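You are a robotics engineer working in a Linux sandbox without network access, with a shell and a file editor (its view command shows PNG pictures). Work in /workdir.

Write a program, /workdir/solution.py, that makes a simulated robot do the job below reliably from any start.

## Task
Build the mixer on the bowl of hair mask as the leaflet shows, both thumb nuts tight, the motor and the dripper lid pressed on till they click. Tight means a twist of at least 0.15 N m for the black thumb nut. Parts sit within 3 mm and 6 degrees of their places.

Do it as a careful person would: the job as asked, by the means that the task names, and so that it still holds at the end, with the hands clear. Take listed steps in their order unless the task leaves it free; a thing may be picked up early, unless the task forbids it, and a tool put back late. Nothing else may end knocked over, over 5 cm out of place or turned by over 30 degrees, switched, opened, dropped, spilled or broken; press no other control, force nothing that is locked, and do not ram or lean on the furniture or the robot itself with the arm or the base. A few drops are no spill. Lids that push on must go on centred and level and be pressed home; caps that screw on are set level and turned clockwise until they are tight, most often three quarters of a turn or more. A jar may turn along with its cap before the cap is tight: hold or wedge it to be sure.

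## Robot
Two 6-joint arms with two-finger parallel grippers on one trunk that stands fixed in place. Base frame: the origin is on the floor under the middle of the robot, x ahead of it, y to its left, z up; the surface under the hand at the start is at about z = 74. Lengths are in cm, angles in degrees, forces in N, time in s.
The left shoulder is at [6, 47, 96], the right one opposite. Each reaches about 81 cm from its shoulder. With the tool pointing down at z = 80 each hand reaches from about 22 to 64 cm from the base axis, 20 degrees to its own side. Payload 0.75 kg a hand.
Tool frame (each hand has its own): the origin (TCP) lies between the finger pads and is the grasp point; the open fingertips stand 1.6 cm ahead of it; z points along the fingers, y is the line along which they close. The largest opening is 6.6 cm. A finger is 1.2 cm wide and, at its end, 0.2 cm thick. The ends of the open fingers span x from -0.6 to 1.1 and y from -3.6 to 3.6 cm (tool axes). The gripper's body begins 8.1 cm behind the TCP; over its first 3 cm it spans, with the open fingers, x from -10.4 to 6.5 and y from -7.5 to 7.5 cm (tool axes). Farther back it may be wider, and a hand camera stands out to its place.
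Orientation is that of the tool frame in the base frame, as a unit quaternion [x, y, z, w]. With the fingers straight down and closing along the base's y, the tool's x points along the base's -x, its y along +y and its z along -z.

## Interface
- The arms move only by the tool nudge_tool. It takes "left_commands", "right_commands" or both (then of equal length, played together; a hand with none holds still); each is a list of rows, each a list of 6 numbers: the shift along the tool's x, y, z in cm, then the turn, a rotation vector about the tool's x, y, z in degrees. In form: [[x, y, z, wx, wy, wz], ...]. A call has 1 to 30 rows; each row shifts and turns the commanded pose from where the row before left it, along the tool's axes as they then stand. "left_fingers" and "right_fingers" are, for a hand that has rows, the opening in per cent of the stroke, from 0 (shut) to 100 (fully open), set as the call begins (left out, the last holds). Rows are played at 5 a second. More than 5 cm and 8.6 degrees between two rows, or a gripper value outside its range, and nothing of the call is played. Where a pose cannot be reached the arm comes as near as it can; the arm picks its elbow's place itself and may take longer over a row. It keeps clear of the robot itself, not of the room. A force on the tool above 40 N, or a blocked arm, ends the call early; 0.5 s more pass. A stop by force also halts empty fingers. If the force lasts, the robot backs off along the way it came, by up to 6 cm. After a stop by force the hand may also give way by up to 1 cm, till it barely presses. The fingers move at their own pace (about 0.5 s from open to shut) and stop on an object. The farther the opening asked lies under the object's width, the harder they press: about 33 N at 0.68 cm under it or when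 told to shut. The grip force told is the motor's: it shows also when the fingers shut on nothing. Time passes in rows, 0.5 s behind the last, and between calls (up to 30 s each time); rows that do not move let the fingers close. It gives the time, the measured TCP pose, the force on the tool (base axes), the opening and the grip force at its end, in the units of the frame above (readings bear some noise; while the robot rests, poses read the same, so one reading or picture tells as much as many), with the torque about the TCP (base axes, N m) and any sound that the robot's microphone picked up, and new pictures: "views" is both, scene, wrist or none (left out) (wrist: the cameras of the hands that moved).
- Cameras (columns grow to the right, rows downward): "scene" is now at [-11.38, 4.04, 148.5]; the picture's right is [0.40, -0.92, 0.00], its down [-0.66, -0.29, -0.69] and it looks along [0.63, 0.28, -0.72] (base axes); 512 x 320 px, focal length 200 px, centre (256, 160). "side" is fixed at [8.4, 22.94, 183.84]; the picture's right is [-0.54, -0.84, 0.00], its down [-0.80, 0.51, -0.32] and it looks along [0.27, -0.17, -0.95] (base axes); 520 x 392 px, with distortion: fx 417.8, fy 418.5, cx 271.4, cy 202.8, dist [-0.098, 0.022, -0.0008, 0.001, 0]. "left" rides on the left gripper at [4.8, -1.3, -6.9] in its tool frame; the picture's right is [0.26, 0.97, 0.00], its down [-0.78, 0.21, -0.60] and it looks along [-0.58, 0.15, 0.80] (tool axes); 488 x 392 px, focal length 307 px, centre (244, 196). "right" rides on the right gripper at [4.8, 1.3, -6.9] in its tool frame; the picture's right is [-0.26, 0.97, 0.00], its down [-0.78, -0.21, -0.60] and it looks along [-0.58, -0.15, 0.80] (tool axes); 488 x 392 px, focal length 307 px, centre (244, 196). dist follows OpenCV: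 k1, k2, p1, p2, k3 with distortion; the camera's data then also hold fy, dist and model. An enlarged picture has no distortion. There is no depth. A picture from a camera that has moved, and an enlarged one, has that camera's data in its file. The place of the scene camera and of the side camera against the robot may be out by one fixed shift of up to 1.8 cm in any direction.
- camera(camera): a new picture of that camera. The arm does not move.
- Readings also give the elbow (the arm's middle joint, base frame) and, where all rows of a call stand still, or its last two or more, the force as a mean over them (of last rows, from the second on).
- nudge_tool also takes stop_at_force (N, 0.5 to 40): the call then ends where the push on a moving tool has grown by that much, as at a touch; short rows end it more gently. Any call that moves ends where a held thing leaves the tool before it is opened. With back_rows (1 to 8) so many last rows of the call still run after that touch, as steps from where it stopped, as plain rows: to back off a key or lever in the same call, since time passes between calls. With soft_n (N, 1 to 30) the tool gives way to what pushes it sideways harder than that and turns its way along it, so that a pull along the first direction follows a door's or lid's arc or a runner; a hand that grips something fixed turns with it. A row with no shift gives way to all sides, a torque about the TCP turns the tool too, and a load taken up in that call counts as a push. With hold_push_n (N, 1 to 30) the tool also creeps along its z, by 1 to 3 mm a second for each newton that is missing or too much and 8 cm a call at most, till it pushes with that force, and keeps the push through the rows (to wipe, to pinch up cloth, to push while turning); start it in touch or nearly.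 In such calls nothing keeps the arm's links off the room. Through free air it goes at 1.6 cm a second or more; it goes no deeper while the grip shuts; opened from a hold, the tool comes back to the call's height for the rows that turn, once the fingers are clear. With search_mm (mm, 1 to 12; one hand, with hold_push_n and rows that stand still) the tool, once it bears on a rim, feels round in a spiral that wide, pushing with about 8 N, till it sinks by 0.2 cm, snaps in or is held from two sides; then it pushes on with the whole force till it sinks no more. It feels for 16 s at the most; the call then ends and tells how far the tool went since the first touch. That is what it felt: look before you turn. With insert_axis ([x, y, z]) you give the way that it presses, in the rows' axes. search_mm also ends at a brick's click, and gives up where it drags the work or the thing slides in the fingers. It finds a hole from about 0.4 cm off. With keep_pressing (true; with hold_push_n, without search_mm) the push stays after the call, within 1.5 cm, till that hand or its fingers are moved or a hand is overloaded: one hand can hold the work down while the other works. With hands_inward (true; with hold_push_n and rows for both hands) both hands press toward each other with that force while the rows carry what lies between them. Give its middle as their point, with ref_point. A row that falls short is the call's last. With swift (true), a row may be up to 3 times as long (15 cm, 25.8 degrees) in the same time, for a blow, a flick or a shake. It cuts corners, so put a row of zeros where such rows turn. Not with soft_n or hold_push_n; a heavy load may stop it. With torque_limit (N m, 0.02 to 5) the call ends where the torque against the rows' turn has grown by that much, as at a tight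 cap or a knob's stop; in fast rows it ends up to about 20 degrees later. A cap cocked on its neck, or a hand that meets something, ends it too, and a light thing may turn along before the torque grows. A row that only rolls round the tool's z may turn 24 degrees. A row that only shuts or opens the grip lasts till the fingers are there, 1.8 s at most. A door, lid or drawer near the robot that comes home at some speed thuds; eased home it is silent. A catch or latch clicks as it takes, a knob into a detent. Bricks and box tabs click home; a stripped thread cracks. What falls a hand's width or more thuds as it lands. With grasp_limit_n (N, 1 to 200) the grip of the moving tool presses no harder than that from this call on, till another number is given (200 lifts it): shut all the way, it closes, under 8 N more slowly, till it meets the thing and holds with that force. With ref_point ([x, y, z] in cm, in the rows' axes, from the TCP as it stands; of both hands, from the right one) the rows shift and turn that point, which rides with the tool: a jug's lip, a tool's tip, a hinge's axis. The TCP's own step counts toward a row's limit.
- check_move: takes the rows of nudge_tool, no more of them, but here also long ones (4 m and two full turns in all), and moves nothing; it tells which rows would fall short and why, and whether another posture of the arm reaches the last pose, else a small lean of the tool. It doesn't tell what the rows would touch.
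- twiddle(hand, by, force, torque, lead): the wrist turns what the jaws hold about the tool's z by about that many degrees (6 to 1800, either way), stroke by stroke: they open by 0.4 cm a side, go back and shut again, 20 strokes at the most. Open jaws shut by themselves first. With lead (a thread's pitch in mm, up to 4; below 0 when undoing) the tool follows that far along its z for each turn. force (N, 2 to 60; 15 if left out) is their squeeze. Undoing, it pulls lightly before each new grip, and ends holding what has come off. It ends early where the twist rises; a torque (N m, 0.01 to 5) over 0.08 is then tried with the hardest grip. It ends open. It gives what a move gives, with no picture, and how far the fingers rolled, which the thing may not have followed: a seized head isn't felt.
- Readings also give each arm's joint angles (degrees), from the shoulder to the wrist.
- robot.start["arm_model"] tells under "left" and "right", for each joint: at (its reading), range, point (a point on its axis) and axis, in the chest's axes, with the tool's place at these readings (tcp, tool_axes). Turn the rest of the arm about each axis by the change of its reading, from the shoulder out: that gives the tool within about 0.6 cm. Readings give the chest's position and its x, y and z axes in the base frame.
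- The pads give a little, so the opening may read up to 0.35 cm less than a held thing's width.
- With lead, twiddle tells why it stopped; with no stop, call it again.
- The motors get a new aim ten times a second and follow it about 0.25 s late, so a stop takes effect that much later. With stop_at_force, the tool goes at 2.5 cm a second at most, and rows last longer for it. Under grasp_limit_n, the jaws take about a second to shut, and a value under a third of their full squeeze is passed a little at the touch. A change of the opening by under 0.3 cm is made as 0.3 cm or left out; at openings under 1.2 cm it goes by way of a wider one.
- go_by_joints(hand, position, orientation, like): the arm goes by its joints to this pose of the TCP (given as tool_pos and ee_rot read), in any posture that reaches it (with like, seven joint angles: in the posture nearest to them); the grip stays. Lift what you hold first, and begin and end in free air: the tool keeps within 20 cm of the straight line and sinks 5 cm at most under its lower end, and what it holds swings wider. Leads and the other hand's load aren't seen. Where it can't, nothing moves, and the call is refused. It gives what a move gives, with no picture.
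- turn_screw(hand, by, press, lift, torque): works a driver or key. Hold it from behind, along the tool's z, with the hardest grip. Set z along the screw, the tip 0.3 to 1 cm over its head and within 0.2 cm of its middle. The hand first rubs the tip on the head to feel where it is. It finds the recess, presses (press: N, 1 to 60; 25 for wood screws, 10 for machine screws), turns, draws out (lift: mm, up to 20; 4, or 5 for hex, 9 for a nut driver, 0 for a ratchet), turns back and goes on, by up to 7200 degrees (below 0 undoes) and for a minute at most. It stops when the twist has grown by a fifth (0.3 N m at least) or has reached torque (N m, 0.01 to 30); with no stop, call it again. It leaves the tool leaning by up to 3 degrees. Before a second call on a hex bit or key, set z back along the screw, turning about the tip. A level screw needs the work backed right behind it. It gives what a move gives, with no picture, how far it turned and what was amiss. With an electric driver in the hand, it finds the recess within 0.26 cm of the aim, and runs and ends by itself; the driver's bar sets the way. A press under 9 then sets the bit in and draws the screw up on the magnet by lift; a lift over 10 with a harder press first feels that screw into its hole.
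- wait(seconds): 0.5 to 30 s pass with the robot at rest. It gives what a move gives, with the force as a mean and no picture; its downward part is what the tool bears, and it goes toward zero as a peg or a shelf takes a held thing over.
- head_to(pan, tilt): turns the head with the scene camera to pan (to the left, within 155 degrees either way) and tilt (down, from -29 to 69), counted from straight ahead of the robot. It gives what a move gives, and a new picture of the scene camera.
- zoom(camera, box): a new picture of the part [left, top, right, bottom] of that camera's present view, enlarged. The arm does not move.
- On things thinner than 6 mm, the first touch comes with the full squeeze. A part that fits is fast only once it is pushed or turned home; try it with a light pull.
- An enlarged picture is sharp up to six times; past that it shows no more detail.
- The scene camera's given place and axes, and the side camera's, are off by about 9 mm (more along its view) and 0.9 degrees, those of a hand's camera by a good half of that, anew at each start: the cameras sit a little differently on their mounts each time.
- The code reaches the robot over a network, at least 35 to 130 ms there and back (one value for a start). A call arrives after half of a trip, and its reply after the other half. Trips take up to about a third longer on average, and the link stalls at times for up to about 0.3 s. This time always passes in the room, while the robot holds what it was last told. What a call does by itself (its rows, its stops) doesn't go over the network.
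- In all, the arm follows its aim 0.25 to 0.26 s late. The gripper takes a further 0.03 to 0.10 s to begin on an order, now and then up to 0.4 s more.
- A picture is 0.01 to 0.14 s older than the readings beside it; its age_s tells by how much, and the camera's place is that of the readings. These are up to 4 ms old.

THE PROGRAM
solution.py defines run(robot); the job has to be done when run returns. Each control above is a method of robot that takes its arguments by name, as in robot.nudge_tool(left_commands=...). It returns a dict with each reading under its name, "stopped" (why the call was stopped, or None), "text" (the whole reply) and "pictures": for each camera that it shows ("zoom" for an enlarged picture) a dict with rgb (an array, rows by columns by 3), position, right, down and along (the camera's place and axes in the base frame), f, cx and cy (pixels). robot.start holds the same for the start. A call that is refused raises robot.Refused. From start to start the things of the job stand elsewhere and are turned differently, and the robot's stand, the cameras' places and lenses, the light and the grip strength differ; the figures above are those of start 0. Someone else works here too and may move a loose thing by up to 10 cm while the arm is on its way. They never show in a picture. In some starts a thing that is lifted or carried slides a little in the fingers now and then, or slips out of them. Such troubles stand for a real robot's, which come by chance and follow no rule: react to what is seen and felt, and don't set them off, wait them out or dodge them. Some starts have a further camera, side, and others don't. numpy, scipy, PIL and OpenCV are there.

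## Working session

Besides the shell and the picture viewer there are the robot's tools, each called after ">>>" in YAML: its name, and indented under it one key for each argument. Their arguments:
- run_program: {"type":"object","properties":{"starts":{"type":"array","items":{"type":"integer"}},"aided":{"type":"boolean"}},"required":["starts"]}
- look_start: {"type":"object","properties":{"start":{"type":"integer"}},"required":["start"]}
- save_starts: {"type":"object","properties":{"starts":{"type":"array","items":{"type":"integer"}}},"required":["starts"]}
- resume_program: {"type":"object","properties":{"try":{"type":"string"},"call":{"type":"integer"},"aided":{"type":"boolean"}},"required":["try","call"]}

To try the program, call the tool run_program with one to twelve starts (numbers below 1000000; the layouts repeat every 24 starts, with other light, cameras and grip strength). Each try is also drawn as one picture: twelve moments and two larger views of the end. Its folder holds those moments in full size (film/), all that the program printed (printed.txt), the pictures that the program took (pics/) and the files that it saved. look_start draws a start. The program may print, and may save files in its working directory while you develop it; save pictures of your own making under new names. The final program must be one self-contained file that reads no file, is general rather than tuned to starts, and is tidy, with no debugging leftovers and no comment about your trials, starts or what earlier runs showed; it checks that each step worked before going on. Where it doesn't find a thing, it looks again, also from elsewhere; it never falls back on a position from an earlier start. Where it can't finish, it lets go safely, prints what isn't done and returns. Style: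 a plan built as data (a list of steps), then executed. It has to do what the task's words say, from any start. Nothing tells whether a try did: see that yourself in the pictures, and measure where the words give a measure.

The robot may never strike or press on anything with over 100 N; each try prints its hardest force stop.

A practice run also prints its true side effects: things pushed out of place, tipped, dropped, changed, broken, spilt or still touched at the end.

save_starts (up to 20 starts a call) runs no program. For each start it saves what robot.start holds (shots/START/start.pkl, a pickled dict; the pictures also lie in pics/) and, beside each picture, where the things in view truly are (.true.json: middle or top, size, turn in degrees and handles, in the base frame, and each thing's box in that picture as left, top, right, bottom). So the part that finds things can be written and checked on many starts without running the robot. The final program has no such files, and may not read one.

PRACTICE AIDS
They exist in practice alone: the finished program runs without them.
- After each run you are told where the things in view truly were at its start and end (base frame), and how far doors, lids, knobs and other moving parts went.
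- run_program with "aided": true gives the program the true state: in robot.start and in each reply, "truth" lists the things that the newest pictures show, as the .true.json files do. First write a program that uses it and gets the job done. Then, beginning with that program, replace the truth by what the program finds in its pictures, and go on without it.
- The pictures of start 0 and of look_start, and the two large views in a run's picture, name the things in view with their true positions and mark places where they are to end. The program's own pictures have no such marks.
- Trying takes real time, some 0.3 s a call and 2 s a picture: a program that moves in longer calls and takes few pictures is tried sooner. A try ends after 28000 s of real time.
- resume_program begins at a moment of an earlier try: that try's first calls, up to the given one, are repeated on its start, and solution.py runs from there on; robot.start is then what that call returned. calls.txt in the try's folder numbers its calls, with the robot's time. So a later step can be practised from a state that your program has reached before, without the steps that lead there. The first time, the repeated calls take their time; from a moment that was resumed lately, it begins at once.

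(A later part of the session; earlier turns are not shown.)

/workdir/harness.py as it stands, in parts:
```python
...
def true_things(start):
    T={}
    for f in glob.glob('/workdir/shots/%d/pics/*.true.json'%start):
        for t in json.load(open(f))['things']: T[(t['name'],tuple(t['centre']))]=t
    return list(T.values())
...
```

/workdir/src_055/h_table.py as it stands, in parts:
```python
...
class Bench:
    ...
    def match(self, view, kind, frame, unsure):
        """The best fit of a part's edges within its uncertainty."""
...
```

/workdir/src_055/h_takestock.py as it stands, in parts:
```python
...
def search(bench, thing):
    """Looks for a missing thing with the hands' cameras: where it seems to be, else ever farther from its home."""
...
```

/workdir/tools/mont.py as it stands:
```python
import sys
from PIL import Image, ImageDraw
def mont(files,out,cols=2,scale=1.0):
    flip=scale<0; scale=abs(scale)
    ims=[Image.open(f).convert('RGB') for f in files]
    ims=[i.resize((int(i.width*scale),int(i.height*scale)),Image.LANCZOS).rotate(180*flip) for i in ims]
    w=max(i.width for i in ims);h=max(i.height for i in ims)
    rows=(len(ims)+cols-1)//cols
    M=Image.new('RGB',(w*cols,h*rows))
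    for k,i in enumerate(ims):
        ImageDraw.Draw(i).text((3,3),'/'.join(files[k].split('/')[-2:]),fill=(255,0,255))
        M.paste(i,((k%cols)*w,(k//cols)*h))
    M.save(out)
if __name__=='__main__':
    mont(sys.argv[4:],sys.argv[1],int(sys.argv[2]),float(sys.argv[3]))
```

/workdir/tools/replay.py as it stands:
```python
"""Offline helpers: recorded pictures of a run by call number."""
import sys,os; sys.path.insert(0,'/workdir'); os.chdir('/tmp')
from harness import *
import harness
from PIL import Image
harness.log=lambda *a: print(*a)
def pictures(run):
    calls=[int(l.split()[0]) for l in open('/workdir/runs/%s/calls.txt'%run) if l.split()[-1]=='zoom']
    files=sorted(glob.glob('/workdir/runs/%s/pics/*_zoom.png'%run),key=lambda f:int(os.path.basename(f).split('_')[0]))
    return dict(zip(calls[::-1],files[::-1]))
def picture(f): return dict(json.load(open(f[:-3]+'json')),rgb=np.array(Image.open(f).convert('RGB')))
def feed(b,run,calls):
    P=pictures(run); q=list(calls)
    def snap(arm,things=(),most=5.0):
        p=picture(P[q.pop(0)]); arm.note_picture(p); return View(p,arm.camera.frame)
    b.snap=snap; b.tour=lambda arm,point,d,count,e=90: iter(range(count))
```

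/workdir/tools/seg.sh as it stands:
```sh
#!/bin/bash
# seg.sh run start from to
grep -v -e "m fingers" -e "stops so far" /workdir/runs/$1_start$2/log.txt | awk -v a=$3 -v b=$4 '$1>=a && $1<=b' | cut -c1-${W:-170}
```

```bash
cd /workdir && python3 - <<'E'
import sys; sys.path.insert(0,'/workdir'); sys.path.insert(0,'/workdir/tools')
from replay import *
P=pictures('055_start102'); print({k:v[-14:] for k,v in P.items() if 60<k<90})
import os
os.system('cd /workdir; python3 tools/mont.py v/a.png 2 1.0 '+' '.join(P[k] for k in sorted(P) if 65<k<80))
for s in range(24):
    T=true_things(s)
    if T: print(s,[(t['centre'],t['tilt']) for t in T if 'beater' in t['name']], [t['centre'] for t in T if 'bush' in t['name']])
E
tools/seg.sh 055 102 66 79 | tail -22
```

```text
{88: 's/109_zoom.png', 83: 's/103_zoom.png', 79: 's/098_zoom.png', 72: 's/091_zoom.png', 69: 's/087_zoom.png', 67: 's/084_zoom.png', 66: 's/083_zoom.png', 64: 's/081_zoom.png', 62: 's/079_zoom.png'}
0 [([34.2, 56.9, 80.0], 0), ([35.0, 37.4, 80.0], 0)] [[41.6, 59.8, 75.5]]
1 [([30.0, 72.0, 79.2], 0), ([38.8, 62.5, 80.0], 0)] [[36.1, 56.3, 75.5], [33.6, 61.8, 75.5]]
2 [([35.7, 56.0, 80.0], 0), ([31.7, 32.9, 80.0], 0)] [[45.3, 55.4, 75.5], [55.8, 47.2, 75.5]]
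3 [([48.1, 49.1, 80.0], 0), ([36.4, 16.0, 75.5], 89)] [[54.7, 26.3, 75.5], [44.6, 29.1, 75.5]]
4 [([48.6, 54.0, 80.0], 0), ([39.2, 46.9, 80.0], 0)] [[31.6, 56.0, 75.0], [42.2, 54.2, 75.5]]
5 [([37.0, 50.2, 80.0], 0), ([34.7, 38.1, 80.0], 0)] [[27.1, 54.0, 75.0], [35.3, 66.8, 74.7]]
6 [([34.3, 71.9, 75.6], 89), ([31.8, 73.8, 75.5], 89)] [[30.1, 52.2, 75.5], [50.2, 59.6, 75.5]]
7 [([29.9, 45.0, 80.0], 0), ([39.7, 58.6, 80.0], 0)] [[30.7, 61.3, 74.8], [38.7, 35.9, 75.5]]
8 [([33.0, 62.7, 79.2], 0), ([60.8, 47.3, 80.0], 0)] [[43.7, 57.8, 75.5], [39.0, 59.8, 75.5]]
9 [([31.4, 38.9, 80.0], 0), ([38.2, 54.4, 80.0], 0)] [[45.2, 58.7, 75.5], [29.2, 46.9, 75.5]]
10 [([35.9, 49.8, 80.0], 0), ([52.1, 57.7, 80.0], 0)] [[36.0, 59.0, 75.5], [42.9, 61.9, 74.8]]
11 [([32.7, 33.3, 80.0], 0), ([37.5, 45.1, 80.0], 0)] [[38.9, 51.8, 75.5], [45.5, 48.3, 75.5]]
12 [([40.3, 47.2, 80.0], 0), ([40.2, 30.0, 80.0], 0)] [[38.2, 57.5, 75.0], [51.8, 35.0, 75.5]]
13 [([45.0, 35.6, 80.0], 0), ([30.7, 39.2, 80.0], 0)] [[28.4, 59.0, 75.5], [28.3, 45.4, 75.5]]
14 [([44.6, 42.2, 80.0], 0), ([29.9, 42.3, 80.0], 0)] [[40.1, 48.3, 75.5], [38.0, 61.3, 75.5]]
15 [([34.4, 41.8, 80.0], 0), ([35.6, 56.7, 80.0], 0)] [[41.5, 61.0, 75.5], [49.6, 59.3, 75.5]]
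16 [([42.5, 66.6, 80.0], 0), ([32.6, 47.6, 80.0], 0)] [[31.5, 66.3, 75.5], [31.6, 55.2, 75.5]]
17 [([43.1, 61.9, 80.0], 0), ([36.9, 53.5, 80.0], 0)] [[28.5, 58.0, 75.0], [30.9, 49.2, 75.5]]
18 [([36.9, 51.6, 80.0], 0), ([38.8, 39.6, 80.0], 0)] [[28.5, 52.9, 74.9], [27.3, 58.5, 75.0]]
19 [([37.4, 38.1, 80.0], 0), ([55.5, 35.7, 80.0], 0)] [[34.4, 52.5, 75.5], [42.8, 62.9, 75.0]]
  69   m FAIL l beater score 0.26 seen 195 step [  0.18  -0.18  -0.5   14.61 -27.7   -3.5 ] chi 15 true [ 0.08 -1.12  0.05] tilt 88.7/89
  69   m FAIL l beater score 0.24 seen 176 step [-0.82 -0.79 -1.18  6.5   3.21 -8.64] chi 4 true [ 0.08 -1.12  0.05] tilt 88.7/89
  69   m l beater score 0.52 seen 227 step [ 1.25 -0.87  0.2  10.9  -3.6  -0.09] chi 20 true [-0.05 -0.49  0.23] tilt 90.5/89
  69   m l beater score 0.41 seen 230 step [ 0.02  0.1  -0.16  0.56  0.34  0.41] chi 8 true [-0.05 -0.48  0.01] tilt 90.0/89
  69   m l beater score 0.53 seen 229 step [ 0.02 -0.02  0.17  0.16  0.05  0.03] chi 0 true [-0.04 -0.41  0.12] tilt 90.1/89
  69   m l beater score 0.40 seen 230 step [ 0.01  0.01 -0.05  0.27  0.27  0.31] chi 4 true [-0.04 -0.4   0.05] tilt 89.8/89
  69 IDENT beater [34.26 71.5  75.65] tilt 89 true [-0.04 -0.4   0.05] 89
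  69 FETCH NEARER beater
  69  travel left [-20.  31. 105. -31.  64. -27.] short -0.2
  72   m l beater score 0.39 seen 225 step [-0.06  0.03  0.12  0.39 -0.37 -0.31] chi 10 true [-0.09 -0.35  0.08] tilt 89.6/89
  72   m l beater score 0.39 seen 225 step [-0.06  0.03  0.12  0.45 -0.49 -0.31] chi 6 true [-0.11 -0.34  0.1 ] tilt 89.5/89
  72   m l beater score 0.39 seen 225 step [-0.06  0.03  0.1   0.6  -0.47 -0.3 ] chi 2 true [-0.1  -0.36  0.14] tilt 89.4/89
  72   m l beater score 0.39 seen 226 step [-0.06  0.03  0.11  0.56 -0.7  -0.31] chi 0 true [-0.1  -0.37  0.16] tilt 89.4/89
  75   settle [-0.06  0.04  0.05  0.06 -0.05  0.06]
  77    ! nudge_tool  ['heard: thud']
  77   fingers left 0 -> 2.31 32.9
  78 PUT DOWN left
  79   m FAIL l beater score 0.03 seen 173 step [ 0.14  0.05  0.3   2.55  3.36 -0.1 ] chi 1 true [ 1.42  1.78 -0.05] tilt 89.4/101
  79   m FAIL l beater score 0.03 seen 174 step [ 0.28  0.11 -0.09  6.74 -1.99  0.81] chi 3 true [ 1.42  1.78 -0.05] tilt 89.4/101
  79   m FAIL l beater score 0.04 seen 194 step [-0.05  0.26 -0.68 13.23  4.66 -1.36] chi 4 true [ 1.42  1.78 -0.05] tilt 89.4/101
  79   m FAIL l beater score 0.07 seen 93 step [  3.69   1.59  -0.66  -0.56   5.88 -38.41] chi 9 true [ 1.42  1.78 -0.05] tilt 89.4/101
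  79  travel left [ 62.  43.  80. -24.  76. -18.] short 0.9
```

View /workdir/v/a.png

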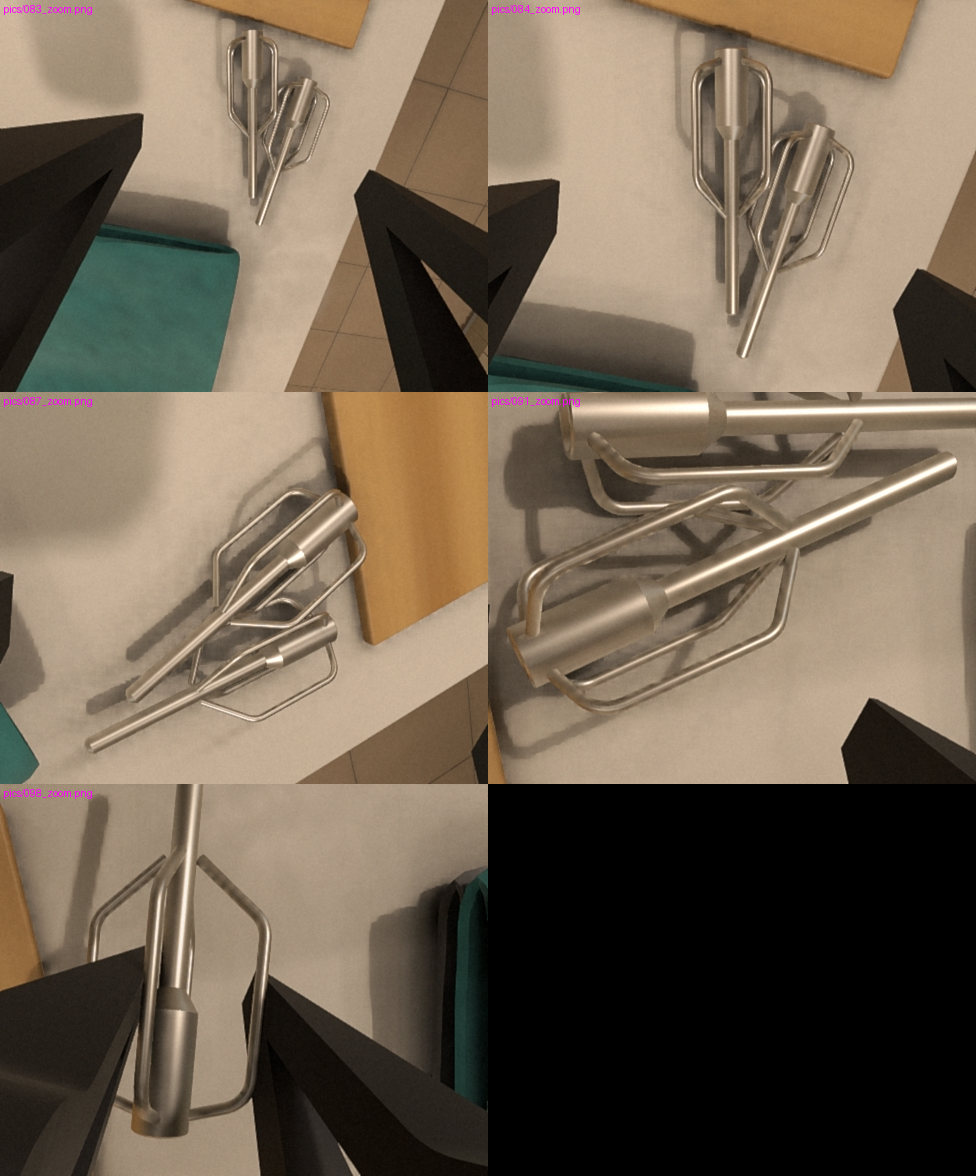

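```bash
cd /workdir && cat > tools/slides.py <<'E'
import re,sys,glob,numpy as np
for f in sorted(sum([glob.glob('/workdir/runs/%s_start*/log.txt'%r) for r in sys.argv[1:]],[])):
    held=None; out=[]; first=False
    for l in open(f):
        w=l.split()
        if len(w)<2: continue
        m=re.match(r'\s*(\d+) PICK (\w+) (.*) pitch (\S+)',l)
        if m: want=m.group(3); side=m.group(2); pit=m.group(4); held=None; pend=True; continue
        m=re.match(r'\s*(\d+)\s+fingers (\w+) (\S+) -> (\S+)',l)
        if m and 'want' in dir():
            if m.group(3)=='0' and pend and float(m.group(4))>0.2: held=want; first=True; pend=False; lastn=0
            elif m.group(3)!='0' and held and not passing: held=None
            elif m.group(3)!='0': passing=False
        if ' PASS ' in l: passing=True
        if ' STEP ' in l or 'passing' not in dir(): passing=False
        if ' SEAT ' in l or (held=='thumb nut' and ' press ' in l): held=None
        if 'left the tool' in l and held: out.append('%s OUT %s p%s'%(w[0],held,pit)); held=None
        m=re.match(r'\s*(\d+)\s+m [lr] (.*) score (\S+) seen \d+ step \[(.*?)\].*true \[(.*?)\]',l)
        if m and held==m.group(2):
            s=np.array(m.group(4).split(),float)
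            if (np.linalg.norm(s[:3])>0.35 ) and int(m.group(1))!=lastn and float(m.group(3))>0.35: out.append('%s %s%s %.1f/%.0f'%(m.group(1),held,'(1st)' if first else '',np.linalg.norm(s[:3]),np.linalg.norm(s[3:]))); lastn=int(m.group(1))
            first=False
    print(f.split('/')[-2],'; '.join(out))
E
python3 tools/slides.py 053 054 055
```

```text
053_start40 109 beater 0.5/1
053_start49 75 beater 0.6/2; 853 OUT motor p105
053_start53 
053_start56 616 drip pin 0.5/0; 631 drip pin 0.7/6; 1050 drip pin 0.4/5; 1067 drip pin 2.3/15
053_start76 
053_start78 124 beater(1st) 0.4/1
053_start81 377 blue gear 3.4/21
053_start82 778 motor 0.5/0
053_start83 
053_start84 92 beater 0.6/1; 529 thumb nut 0.4/1
053_start86 
053_start87 
054_start101 
054_start103 876 dripper 0.4/1; 988 drip pin 0.6/0; 1004 drip pin 0.4/1
054_start104 175 lid 0.4/1; 939 dripper lid 0.5/0; 971 drip pin 0.4/0
054_start109 561 thumb nut 0.4/2; 585 thumb nut 0.5/1; 744 OUT motor p-120; 963 drip pin 0.4/0; 974 drip pin 1.2/15; 980 drip pin 0.5/1; 1012 drip pin 1.0/21
054_start113 148 lid 1.2/1
054_start114 
054_start115 149 lid 0.7/1; 403 OUT cover p-30
054_start78 924 drip pin 0.4/0
054_start96 
054_start97 
054_start98 571 thumb nut 0.4/0; 792 OUT motor p90
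054_start99 
055_start100 81 beater 0.5/0; 650 thumb nut 0.4/1; 954 drip pin 0.6/1
055_start101 369 blue gear 0.8/1; 585 thumb nut 0.5/1
055_start102 
055_start105 360 blue gear 1.7/14; 952 drip pin 0.6/5
055_start106 803 motor(1st) 0.5/2; 807 motor 0.4/1
055_start107 
055_start108 449 OUT cover p30
055_start109 883 dripper lid 0.5/6; 966 drip pin 1.3/14
055_start110 
055_start115 233 bush 0.6/1; 425 blue gear 0.6/8; 631 thumb nut 2.2/45
055_start98 
055_start99 
```

```bash
cd /workdir && for a in "053 49 845 856" "054 109 736 746" "054 98 784 794" "054 115 396 405"; do echo "== $a"; tools/seg.sh $a | grep -v -e "m FAIL" | awk '!($2=="m" && $1==p){print} {if($2=="m")p=$1}' | cut -c1-150; done
```

```text
== 053 49 845 856
 846   m r motor score 0.74 seen 205 step [-0.04  0.02  0.01 -0.03  0.08 -0.01] chi 0 true [ 0.34 -0.01  0.04] tilt 89.7/90
 848   settle [ 0.08  0.   -0.01 -0.09  0.11  0.28]
 850   fingers right 0 -> 4.29 33.1
 852   m r motor score 0.57 seen 205 step [ 0.1  -0.02  0.03  0.01 -0.01 -1.02] chi 1 true [0.37 0.02 0.12] tilt 90.3/91
 852 PASS right [0, 0, 15, 15, 0, 0, 0, 0]
 852  travel right [ 36.  24.  71.  62.  84. -91.] short -0.2
 853    ! nudge_tool stopped in row 6 (right hand): the held thing left the tool; the commanded pose is now the measured one []
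 853 MISHAP motor: the right arm was stopped on its way
 854   fingers right 0 -> 0.0 17.0
 855   fingers right 5.4 -> 5.44 0.1
 856  travel right [ -5. -15. 100.   0.  85.  10.] short -0.2
== 054 109 736 746
 737   m r motor score 0.66 seen 158 step [-0.01 -0.    0.    1.14  0.25 -0.28] chi 2 true [0.56 1.06 0.11] tilt 53.9/54
 738   m l motor score 0.53 seen 153 step [ 0.1   0.16  0.13 -0.56  0.42  1.29] chi 19 true [0.62 1.16 0.2 ] tilt 54.3/54
 743 MISHAP motor: the left hand is held up
 744    ! nudge_tool stopped in row 4 (left hand): the held thing left the tool; the commanded pose is now the measured one []
 746   fingers right 0 -> 4.27 31.6
== 054 98 784 794
 785   m r motor score 0.58 seen 183 step [ 0.   -0.02  0.    0.04 -0.06  0.07] chi 0 true [-0.62 -0.02  0.02] tilt 50.6/51
 786   m l motor score 0.57 seen 188 step [ 0.1   0.14  0.03 -0.29  0.17 -0.2 ] chi 4 true [-0.6   0.    0.02] tilt 50.8/51
 791 MISHAP motor: the left hand is held up
 792    ! nudge_tool stopped in row 4 (left hand): the held thing left the tool; the commanded pose is now the measured one []
 794   fingers right 0 -> 4.27 32.1
== 054 115 396 405
 396   m l cover score 0.62 seen 250 step [ 0.09 -0.09 -0.16 -0.09 -0.15  0.11] chi 3 true [-0.27  0.18 -0.03] tilt 0.2/0
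 400   settle [ 0.03  0.01  0.18  0.14  0.24 -0.12]
 402   fingers left 0 -> 5.07 32.8
 403   moved gear cover [49.0, -6.1, 77.2] 166.0 -> [49.3, -6.9, 77.2] 158.0
 403    ! nudge_tool stopped in row 6 (left hand): the held thing left the tool; the commanded pose is now the measured one []
 404   fingers left 6.6 -> 6.61 0.0
 404 MISHAP cover: the cover is not where it was thought to be
```

```bash
cd /workdir && python3 - <<'E'
import re,glob
for f in sorted(glob.glob('runs/05[2345]_start*/log.txt')):
    rows=[];t0=None;before=None
    for l in open(f):
        m=re.search(r"ASKEW (\S+) bowl (\S+) lid (\S+) .*'mixer bowl', (\S+?)\).*'bowl lid', (\S+?)\)",l)
        if m:
            a,b,ld,tb,tl=map(float,m.groups()); w=lambda x:(x+90)%180-90
            if t0 is None: t0=tb
            rows.append('%5.1f/%3d e%4.1f d%d'%(a,w(tl-tb),w(b-tb-(ld-tl+180)%360+180),w(tb-t0)))
    print(f.split('/')[1],' | '.join(rows))
E
tools/seg.sh 055 107 700 724 | grep -e beater -e ASKEW | cut -c1-150; python3 tools/mont.py v/a.png 4 0.7 runs/055_start107/m/0{689,708,723}_beater.jpg runs/055_start107/m/0723_lid.jpg; ls runs/055_start107/m | grep -e ^068 -e ^070 -e ^072 | tr '\n' ' '
```

```text
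053_start40  -3.3/ -5 e-1.7 d0 |  -2.0/ -2 e 0.0 d0 |  -1.8/ -2 e-0.2 d0
053_start49  -8.7/-10 e-1.3 d0 |   1.5/ -6 e-7.5 d3 |   0.6/ -6 e-6.7 d3
053_start53  -7.7/ -9 e-1.3 d0 |  -0.5/ -2 e-1.4 d0 |   1.2/ -2 e-3.2 d0
053_start56 -12.0/-12 e 0.1 d0 |  -2.3/  0 e 2.3 d0 |  -2.1/  1 e 3.1 d0
053_start76  -8.5/-10 e-1.5 d0 |  -1.8/ -1 e 0.8 d0 |  -2.0/ -1 e 0.9 d0
053_start78  -8.9/-11 e-2.2 d0 |  -0.5/ -3 e-2.6 d0
053_start81 -10.2/-10 e 0.2 d0 |  -0.8/  1 e 1.8 d0 |  -0.2/  1 e 1.3 d0
053_start82  -6.9/ -7 e-0.1 d0 |  -2.4/ -1 e 1.4 d0 |  -1.9/ -1 e 1.0 d0
053_start83  -9.0/-11 e-2.0 d0 |  -1.8/ -1 e 0.7 d0 |  -2.9/ -3 e-0.1 d-1
053_start84 -12.5/-10 e 2.5 d0 |  -0.8/  1 e 1.8 d0 |  -0.9/  2 e 2.9 d0
053_start86  -8.5/-10 e-1.5 d0 |  -1.4/ -2 e-0.6 d0 |  -3.6/ -3 e 0.5 d0
053_start87 -12.0/-12 e 0.1 d0 |  -1.9/  0 e 1.9 d0 |  -0.6/  0 e 0.6 d0
054_start101 
054_start103  -7.2/-10 e-2.8 d0 |  -2.5/ -2 e 0.5 d0 |  -1.4/ -3 e-1.7 d0
054_start104  -9.7/-10 e-0.3 d0 |   0.6/  0 e-0.7 d0 |  -0.1/  0 e 0.1 d0
054_start109  -9.1/ -9 e 0.1 d0 |  -2.2/  0 e 2.3 d0 |  -1.5/  0 e 1.5 d0
054_start113 -11.2/-13 e-1.8 d0 |  -1.0/ -2 e-1.0 d0 |  -2.3/ -2 e 0.3 d0
054_start114 -10.6/-10 e 0.5 d0 |   0.2/  0 e-0.1 d0 |   0.3/  0 e-0.3 d0
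054_start115  -7.0/ -8 e-1.0 d0 |  -2.9/ -1 e 2.0 d0 |  -0.2/  2 e 2.3 d0
054_start78  -7.8/ -9 e-1.2 d0 |  -0.6/ -1 e-0.4 d0 |  -1.1/ -1 e 0.1 d0
054_start96  -8.9/-10 e-1.1 d0 |  -2.1/ -1 e 1.1 d0 |  -1.3/ -1 e 0.3 d0
054_start97  -9.4/-10 e-0.6 d0 |  -1.0/ -1 e 0.0 d0 |  -1.4/ -1 e 0.3 d0
054_start98 -11.3/ -9 e 2.3 d0 |   2.6/  2 e-0.5 d0 |  -1.7/  0 e 1.7 d0 |  -3.0/ -4 e-1.0 d0
054_start99 
055_start100  -9.6/-12 e-2.3 d0 |  -1.8/ -2 e-0.2 d0 |  -2.3/ -2 e 0.3 d0
055_start101 
055_start102 
055_start105 -11.8/-10 e 1.8 d0 |  -0.9/  1 e 1.9 d0 |  -0.3/  1 e 1.3 d0
055_start106  -9.8/-11 e-1.1 d0 |  -3.9/ -1 e 2.9 d0 |   0.8/  2 e 1.2 d0 |   0.1/  2 e 1.9 d0
055_start107  -7.8/ -8 e-0.2 d0 |  -4.5/  0 e 4.5 d0 |  13.9/  5 e-8.8 d0 |  -0.7/ -9 e-8.3 d0 |  -1.3/-10 e-8.7 d1
055_start108 
055_start109  -9.1/-10 e-0.9 d0 |  -2.3/ -1 e 1.2 d0 |  -2.4/ -1 e 1.4 d0
055_start110  -8.6/-10 e-1.4 d0 |  -1.5/ -2 e-0.5 d0 |  -1.1/ -1 e 0.1 d0
055_start115  -9.8/-11 e-1.2 d0 |  -2.8/ -1 e 1.8 d0 |   1.5/  2 e 0.5 d0 |  -1.6/ -1 e 0.6 d0
055_start98  -9.2/-11 e-1.8 d0 |   0.1/ -3 e-3.1 d0 |  -5.1/ -4 e 1.0 d0 |  -0.6/  0 e 0.6 d1
055_start99 -12.4/-11 e 1.3 d0 |  -0.5/  2 e 2.6 d0 |  -1.4/  0 e 1.4 d0
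 705   m l beater score 0.42 seen 115 step [-0.31 -0.37 -0.09  0.13  0.6   0.1 ] chi 5 true [ 0.54 -0.22  0.02] tilt 0.3/1
 708   m l beater score 0.43 seen 46 step [ 0.3   0.09 -0.01 -0.21  1.09 37.98] chi 4 true [ 0.81 -0.1   0.  ] tilt 1.3/0
 708   m l beater score 0.44 seen 108 step [ 0.07 -0.24 -0.08 -1.02  0.06 -0.19] chi 3 true [ 0.59 -0.1   0.02] tilt 1.9/1
 708 ASKEW -4.5 bowl -89.5 lid 86.0 [('mixer bowl', 86.0), ('bowl lid', 86.0)]
 723   m l beater score 0.36 seen 36 step [ -0.83   0.09  -0.16  -1.08   0.22 -13.14] chi 26 true [-0.   0.2 -0. ] tilt 1.0/0
 723   m l beater score 0.41 seen 115 step [-0.12 -0.47 -0.08 -0.59 -1.95  9.05] chi 13 true [ 0.59 -0.28  0.03] tilt 3.3/1
 723 ASKEW 13.9 bowl -103.2 lid 90.6 [('mixer bowl', 86.0), ('bowl lid', 91.0)]
0683_bluegear.jpg 0683_cover.jpg 0683_lid.jpg 0684_thumbnut.jpg 0686_bluegear.jpg 0686_cover.jpg 0686_lid.jpg 0686_thumbnut.jpg 0688_cover.jpg 0688_lid.jpg 0689_beater.jpg 0702_bluegear.jpg 0702_cover.jpg 0702_lid.jpg 0702_thumbnut.jpg 0704_cover.jpg 0704_lid.jpg 0705_beater.jpg 0707_cover.jpg 0707_lid.jpg 0708_beater.jpg 0720_bluegear.jpg 0720_cover.jpg 0720_lid.jpg 0720_thumbnut.jpg 0722_cover.jpg 0722_lid.jpg 0723_beater.jpg 0725_cover.jpg Traceback (most recent call last):
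  File "/workdir/tools/mont.py", line 15, in <module>
    mont(sys.argv[4:],sys.argv[1],int(sys.argv[2]),float(sys.argv[3]))
    ~~~~^^^^^^^^^^^^^^^^^^^^^^^^^^^^^^^^^^^^^^^^^^^^^^^^^^^^^^^^^^^^^^
  File "/workdir/tools/mont.py", line 5, in mont
    ims=[Image.open(f).convert('RGB') for f in files]
         ~~~~~~~~~~^^^
    fp = builtins.open(filename, "rb")
FileNotFoundError: [Errno 2] No such file or directory: 'runs/055_start107/m/0723_lid.jpg'
```

```bash
cd /workdir && cat /tmp/t5.py; cat tools/ed.py; cat src/d_view.py | sed -n 1,218p
```

```text
import sys; sys.path.insert(0,'/workdir/tools')
from replay import *
import re
harness.log=lambda *a: None
for s in (49,56,40,76,53,78,81,82,83,84,86,87):
    run='053_start%d'%s; L=open('/workdir/runs/%s/log.txt'%run).read().split('\n')
    a=[int(l.split()[0]) for l in L if 'STEP lid square on' in l][0]
    asks=[l for l in L if 'ASKEW' in l]; e=int(asks[0].split()[0])
    b=restore('/workdir/runs/%s/ck/thumb nut 1 still tight.pkl'%run)
    P=pictures(run); calls=sorted(c for c in P if a<c<=e)
    feed(b,run,calls)
    old=b.tour; b.tour=lambda arm,point,d,count,e=90: iter(range(count if e==90 else (len(calls)-1)//2))
    try: r=core.lid_askew(b,DRAGGED)
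    except Exception as x: r=np.nan; print(repr(x))
    y=[float(v) for v in re.findall(r"', (-?[\d.]+)\)",asks[0])]
    print(s,'now %.1f'%r,'was',asks[0].split()[2],'true',wrap(y[1]-y[0],180), 'sd %.1f'%np.sqrt(b.belief.cov[b.fitted['lid'].slot,b.fitted['lid'].slot][5,5]))
def edit(p,*pairs):
    p='/workdir/'+p; s=open(p).read()
    for a,b in pairs:
        assert s.count(a)==1,(p,s.count(a),a); s=s.replace(a,b)
    open(p,'w').write(s)
def between(p,a,b,new):
    p='/workdir/'+p; s=open(p).read(); i=s.index(a); j=s.index(b,i) if b else len(s)
    open(p,'w').write(s[:i]+new+s[j:])
# ---------------------------------------------------------------- pictures and edge fitting

# the ranges of red against green, blue against green and brightness, as logarithms and against the white table
TINTS = {"wood": ((0.17, 0.27), (-0.55, -0.32), (-0.45, 0.2)), "steel": ((0.01, 0.17), (-0.3, -0.02), (-0.55, -0.18)),
         "blue": ((-0.7, -0.2), (0.3, 0.8), (-2.5, -0.6)), "mask": ((0.03, 0.09), (-0.45, -0.3), (-0.1, 0.25)),
         "grey": ((-0.05, 0.02), (0.02, 0.11), (-0.75, -0.38)), "green": ((-0.4, -0.17), (-0.3, -0.1), (-1.0, -0.1)),
         "red": ((0.7, 1.4), (-0.45, 0.05), (-0.7, 0.15)), "white": ((-0.03, 0.0), (0.0, 0.05), (0.05, 0.4)),
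         "yellow": ((0.15, 0.4), (-2.2, -0.8), (-1.0, 0.2)), "cream": ((0.01, 0.06), (-0.16, -0.07), (-0.1, 0.4)),
         "orange": ((0.45, 0.9), (-1.3, -0.3), (-0.8, 0.3)), "black": ((-0.05, 0.08), (-0.12, 0.1), (-4.0, -0.8))}
TINT_SLACK = (0.04, 0.06, 0.14)
SCATTER = 1.3 * (np.arange(500)[:, None] * (0.7549, 0.5698) % 1) - 0.15


def gather(maps, layers, places, weights, span):
    """The weighted sum of the maps' values at the places, for every shift of up to span."""
    votes = np.zeros((2 * span + 1, 2 * span + 1), np.float32)
    for layer, (x, y), weight in zip(layers, np.round(places).astype(int) - span, np.float32(weights)):
        patch = maps[layer, max(y, 0):y + 2 * span + 1, max(x, 0):x + 2 * span + 1]
        votes[max(-y, 0):, max(-x, 0):][:patch.shape[0], :patch.shape[1]] += weight * patch
    return votes


class View:
    """One picture, the frame of its camera and the bodies that may stand in its way."""

    def __init__(self, picture, frame):
        self.rgb = np.asarray(picture["rgb"])
        self.f, self.centre = float(picture["f"]), np.array([picture["cx"], picture["cy"]], float) - 0.5
        self.size = np.array(self.rgb.shape[1::-1])
        self.frame, self.screens = frame, []
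        self.forget()

    @property
    def eye(self):
        return self.frame[:3, 3]

    def forget(self):
        self.tensors, self.maps = {}, {}

    def project(self, points):
        local = (np.asarray(points, float) - self.eye) @ self.frame[:3, :3]
        return local[..., :2] / np.maximum(local[..., 2:], 0.1) * self.f + self.centre

    def rays(self, pixels):
        flat = (np.atleast_2d(pixels) - self.centre) / self.f
        return unit(np.c_[flat, np.ones(len(flat))]) @ self.frame[:3, :3].T

    def on_level(self, pixel, z):
        ray = self.rays(pixel)[0]
        return self.eye + ray * (z - self.eye[2]) / min(ray[2], -0.05)

    def holds(self, pixels, margin=3):
        return ((pixels > margin) & (pixels < self.size - 1 - margin)).all(-1)

    def scale(self, point):
        """Pixels to the centimetre at a point."""
        return self.f / max((point - self.eye) @ self.frame[:3, 2], 1.0)

    def tensor(self, blur):
        """Products of the colour gradients, in units of the picture's grain."""
        if blur not in self.tensors:
            image = cv2.GaussianBlur(np.sqrt(self.rgb.astype(np.float32) + 8), (0, 0), blur)
            grey = image.mean(2, keepdims=True)
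            image = 1.6 * image - 0.6 * grey
            gx, gy = cv2.Sobel(image, cv2.CV_32F, 1, 0), cv2.Sobel(image, cv2.CV_32F, 0, 1)
            tensor = np.dstack([cv2.transform(p, np.ones((1, 3))) for p in (gx * gx, gx * gy, gy * gy)])
            grain = max(float(np.percentile((tensor[::3, ::3, 0] + tensor[::3, ::3, 2]), 40)), 0.02 / blur ** 2)
            self.tensors[blur] = tensor / grain
        return self.tensors[blur]

    def outline(self, shape, frame, count=400):
        """The shape's edges that the camera sees: points, pixels, normals in the picture, weights."""
        spacing = max(shape.radius * 16 / count, 2.0 / self.scale(carry(frame, shape.centre)))
        points, along, weights = shape.edges(carry(inverse(frame), self.eye), spacing)
        points, along = carry(frame, points), along @ frame[:3, :3].T
        pixels = self.project(points)
        keep = self.holds(pixels)
        points, along, weights, pixels = points[keep], along[keep], weights[keep], pixels[keep]
        if len(points):
            tangent = self.project(points + 0.01 * along) - pixels
            weights = weights * np.minimum(np.linalg.norm(tangent, axis=1) / (0.007 * self.scale(points.mean(0))), 1)
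            normals = unit(tangent)[:, ::-1] * (1, -1)
            far = np.linalg.norm(points - self.eye, axis=1)
            aside = [self.rays(pixels + side * 0.012 * self.f / far[:, None] * normals) for side in (1, -1)]
            own = depth_along([(shape, frame)], self.eye, np.vstack(aside)).reshape(2, -1).max(0)
            keep = (own > far - 0.06) & (depth_along(self.screens, self.eye, self.rays(pixels)) > far - 0.1)
            return points[keep], pixels[keep], normals[keep], weights[keep]
        return points, pixels, pixels, weights

    def ridges(self, pixels, normals, reach, blur):
        """Edge strength (0 to 1) and place of the edges met along each normal."""
        offsets = np.arange(-np.ceil(reach / blur) - 1, np.ceil(reach / blur) + 2) * blur
        spots = (pixels[:, None] + offsets[:, None] * normals[:, None]).astype(np.float32)
        xx, xy, yy = np.moveaxis(cv2.remap(self.tensor(blur), spots, None, cv2.INTER_LINEAR), 2, 0)
        nx, ny = normals[:, :1], normals[:, 1:]
        across = np.maximum(xx * nx * nx + 2 * xy * nx * ny + yy * ny * ny, 0)
        slope = np.sqrt(across)
        before, here, after = slope[:, :-2], slope[:, 1:-1], slope[:, 2:]
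        strength = (across / (across + 30) * (across / (xx + yy + 1e-6)) ** 6)[:, 1:-1]
        fine = np.clip(0.5 * (before - after) / np.minimum(before - 2 * here + after, -1e-6), -0.5, 0.5)
        return np.where((here > before) & (here >= after), strength, 0), offsets[1:-1] + fine * blur

    def edge_maps(self, stride):
        """For each of eight directions, how near each place of a coarse grid is to an edge of that direction."""
        if stride not in self.maps:
            xx, xy, yy = np.moveaxis(self.tensor(1.0 if stride < 3 else 2.0), 2, 0)
            maps = []
            for angle in np.radians(np.arange(8) * 22.5):
                c, s = np.float32([np.cos(angle), np.sin(angle)])
                across = np.maximum(xx * (c * c) + xy * (2 * c * s) + yy * (s * s), 0)
                share = np.square(across / (xx + yy + 1e-6))
                strength = cv2.GaussianBlur(across / (across + 60) * share * share, (0, 0), 0.6 * stride)
                maps.append(strength[::stride, ::stride])
            maps = np.array(maps)
            self.maps[stride] = maps - 0.5 * maps.mean(0)
        return self.maps[stride]

    def edge_votes(self, shape, frame, span, stride):
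        """For each shift on the coarse grid, how well the shape's edges fit the picture: those along it and those across."""
        _, pixels, normals, weights = self.outline(shape, frame, 110)
        bins = np.round(np.degrees(np.arctan2(normals[:, 1], normals[:, 0])) / 22.5).astype(int) % 8
        along = np.abs(normals @ np.linalg.eigh((normals.T * weights) @ normals)[1][:, 1]) > 0.8
        maps = self.edge_maps(stride)
        return np.array([gather(maps, bins[some], pixels[some] / stride, weights[some] / (weights[some].sum() + 2), span)
                         for some in (along, ~along)])

    def slide(self, shape, frame, radius, stride):
        """Slides the shape's outline over the picture, by up to radius pixels. Gives the best match and its frame."""
        span = int(radius / stride) + 1
        votes = self.edge_votes(shape, frame, span, stride).mean(0)
        centre = carry(frame, shape.centre)
        ray = self.rays(self.project(centre) + stride * (np.array(cheapest(-votes))[::-1] - span))[0]
        swing = np.r_[0, 0, 0, turn_between(centre - self.eye, ray)]
        return float(votes.max()), nudged(frame, swing, self.eye) if votes.any() else frame

    def tint_maps(self, stride):
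        """For each of the tints, how well each place of a coarse grid matches it. The table and the boards tell the light."""
        if ("tints", stride) not in self.maps:
            image = cv2.blur(self.rgb, (stride + 1, stride + 1))[::stride, ::stride]
            red, green, blue = np.moveaxis(np.log(image.astype(np.float32) + 6), 2, 0)
            skip = red.shape[1] // 60
            rays = self.rays(stride * skip * np.argwhere(np.isfinite(red[::skip, ::skip]))[:, ::-1])
            far = (TABLE_Z - self.eye[2]) / np.minimum(rays[:, 2], -0.05)
            benched = (np.abs(self.eye + far[:, None] * rays - (50, 15, 0))[:, :2] < (28, 65)).all(1)
            hues = np.c_[(red - green)[::skip, ::skip].ravel(), (blue - green)[::skip, ::skip].ravel()][benched]
            casts = np.array(list(product(np.arange(-0.1, 0.22, 0.01), np.arange(-0.28, 0.1, 0.01))), np.float32)
            tree = cKDTree(np.vstack([hues, hues - (0.205, -0.39), casts.mean(0)]))
            cast = casts[tree.query_ball_point(casts, 0.03, return_length=True).argmax()]
            shrink = min(1.3 * np.median(far) / self.f, 0.5)
            rough = cv2.medianBlur(cv2.resize(self.rgb[..., 0], None, fx=shrink, fy=shrink, interpolation=cv2.INTER_AREA), 25)
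            light = np.log(cv2.resize(rough, red.shape[::-1]).astype(np.float32) + 6)
            tint = red - green - cast[0], blue - green - cast[1], red - light
            self.maps["tints", stride] = np.array([
                np.exp(-0.5 * sum(((t - np.clip(t, *span)) / slack) ** 2 for t, span, slack in zip(tint, spans, TINT_SLACK)))
                for spans in TINTS.values()])
        return self.maps["tints", stride]

    def tint_votes(self, shape, frame, span, stride):
        """How well the shape's colours fit the picture, and end where it ends, for each shift on the coarse grid."""
        corners = self.project(carry(frame, shape.hull))
        pixels = corners.min(0) + np.ptp(corners, axis=0) * SCATTER
        pixels = pixels[self.holds(pixels)]
        if not len(pixels):
            return np.zeros((2 * span + 1, 2 * span + 1), np.float32)
        rays = self.rays(pixels)
        depths = shape.hit(carry(inverse(frame), self.eye), rays @ frame[:3, :3])
        far = np.minimum(depths.min(0), length(carry(frame, shape.centre) - self.eye))
        open_view = depth_along(self.screens, self.eye, rays) > far
        on = np.isfinite(depths.min(0))
        tints = np.array([list(TINTS).index(solid.colour) for solid in shape.opaque])[depths.argmin(0)]
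        tints[~on] = np.bincount(tints[on], minlength=1).argmax()
        used = np.where(on, np.cumsum(on), np.cumsum(~on)) <= 65
        weights = open_view * np.where(on, 1 / (1 + (on & used & open_view).sum()), -0.5 / (1 + (~on & used).sum()))
        return gather(self.tint_maps(stride), tints[used], pixels[used] / stride, weights[used], span)

    def slopes(self, points, pixels, normals, pivot):
        """Pixels that each edge point moves along its normal for a shift (cm) and turn (degrees)."""
        depth = (points - self.eye) @ self.frame[:3, 2]
        local = np.c_[normals, -(normals * (pixels - self.centre)).sum(1) / self.f] * (self.f / depth)[:, None]
        push = local @ self.frame[:3, :3].T
        return np.c_[push, np.radians(cross(points - pivot, push))]


@dataclass
class Fit:
    frame: np.ndarray
    score: float = 0.0
    seen: float = 0.0
    worst: float = 0.0   # the score of the edges of the direction that fits least
    spread: np.ndarray = field(default_factory=lambda: np.eye(6) * 100)


def fit_edges(view, shape, frame, firm, reaches, guess=None):
    """Moves the shape until its edges lie on the picture's edges, held to the guess by the information matrix firm."""
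    guess = frame if guess is None else guess
    for reach in reaches:
        centre = carry(frame, shape.centre)
        points, pixels, normals, weights = view.outline(shape, frame)
        if not len(points):
            return Fit(frame)
        slopes = view.slopes(points, pixels, normals, centre)
        strength, place = view.ridges(pixels, normals, reach, 2.0 if reach > 9 else 1.0)
        step, away = np.zeros(6), difference(frame, guess, shape.centre)
        share = weights * min(1.0, 80 / weights.sum())
        for width in np.geomspace(0.6 * reach, max(0.25 * reach, 0.6), 5):
            pull = strength * np.exp(-0.5 * ((place - (slopes @ step)[:, None]) / width) ** 2)
            total = pull.sum(1)
            trust = share * total / (total + 0.15) / max(0.5 * width, 0.5) ** 2
            information = slopes.T @ (slopes * trust[:, None]) + firm
            aim = (pull * place).sum(1) / (total + 1e-9)
            step = np.linalg.solve(information, slopes.T @ (trust * aim) - firm @ away)
        frame = nudged(frame, step, centre)
    match = (strength * np.exp(-0.5 * ((place - (slopes @ step)[:, None]) / 0.9) ** 2)).max(1)
    facing = weights * (ring(1.0, 12)[:6] @ normals.T) ** 4
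    worst = (facing @ match / (facing.sum(1) + 2)).min()
    return Fit(frame, float(match @ weights / weights.sum()), float(weights.sum()), float(worst), np.linalg.inv(information))
```

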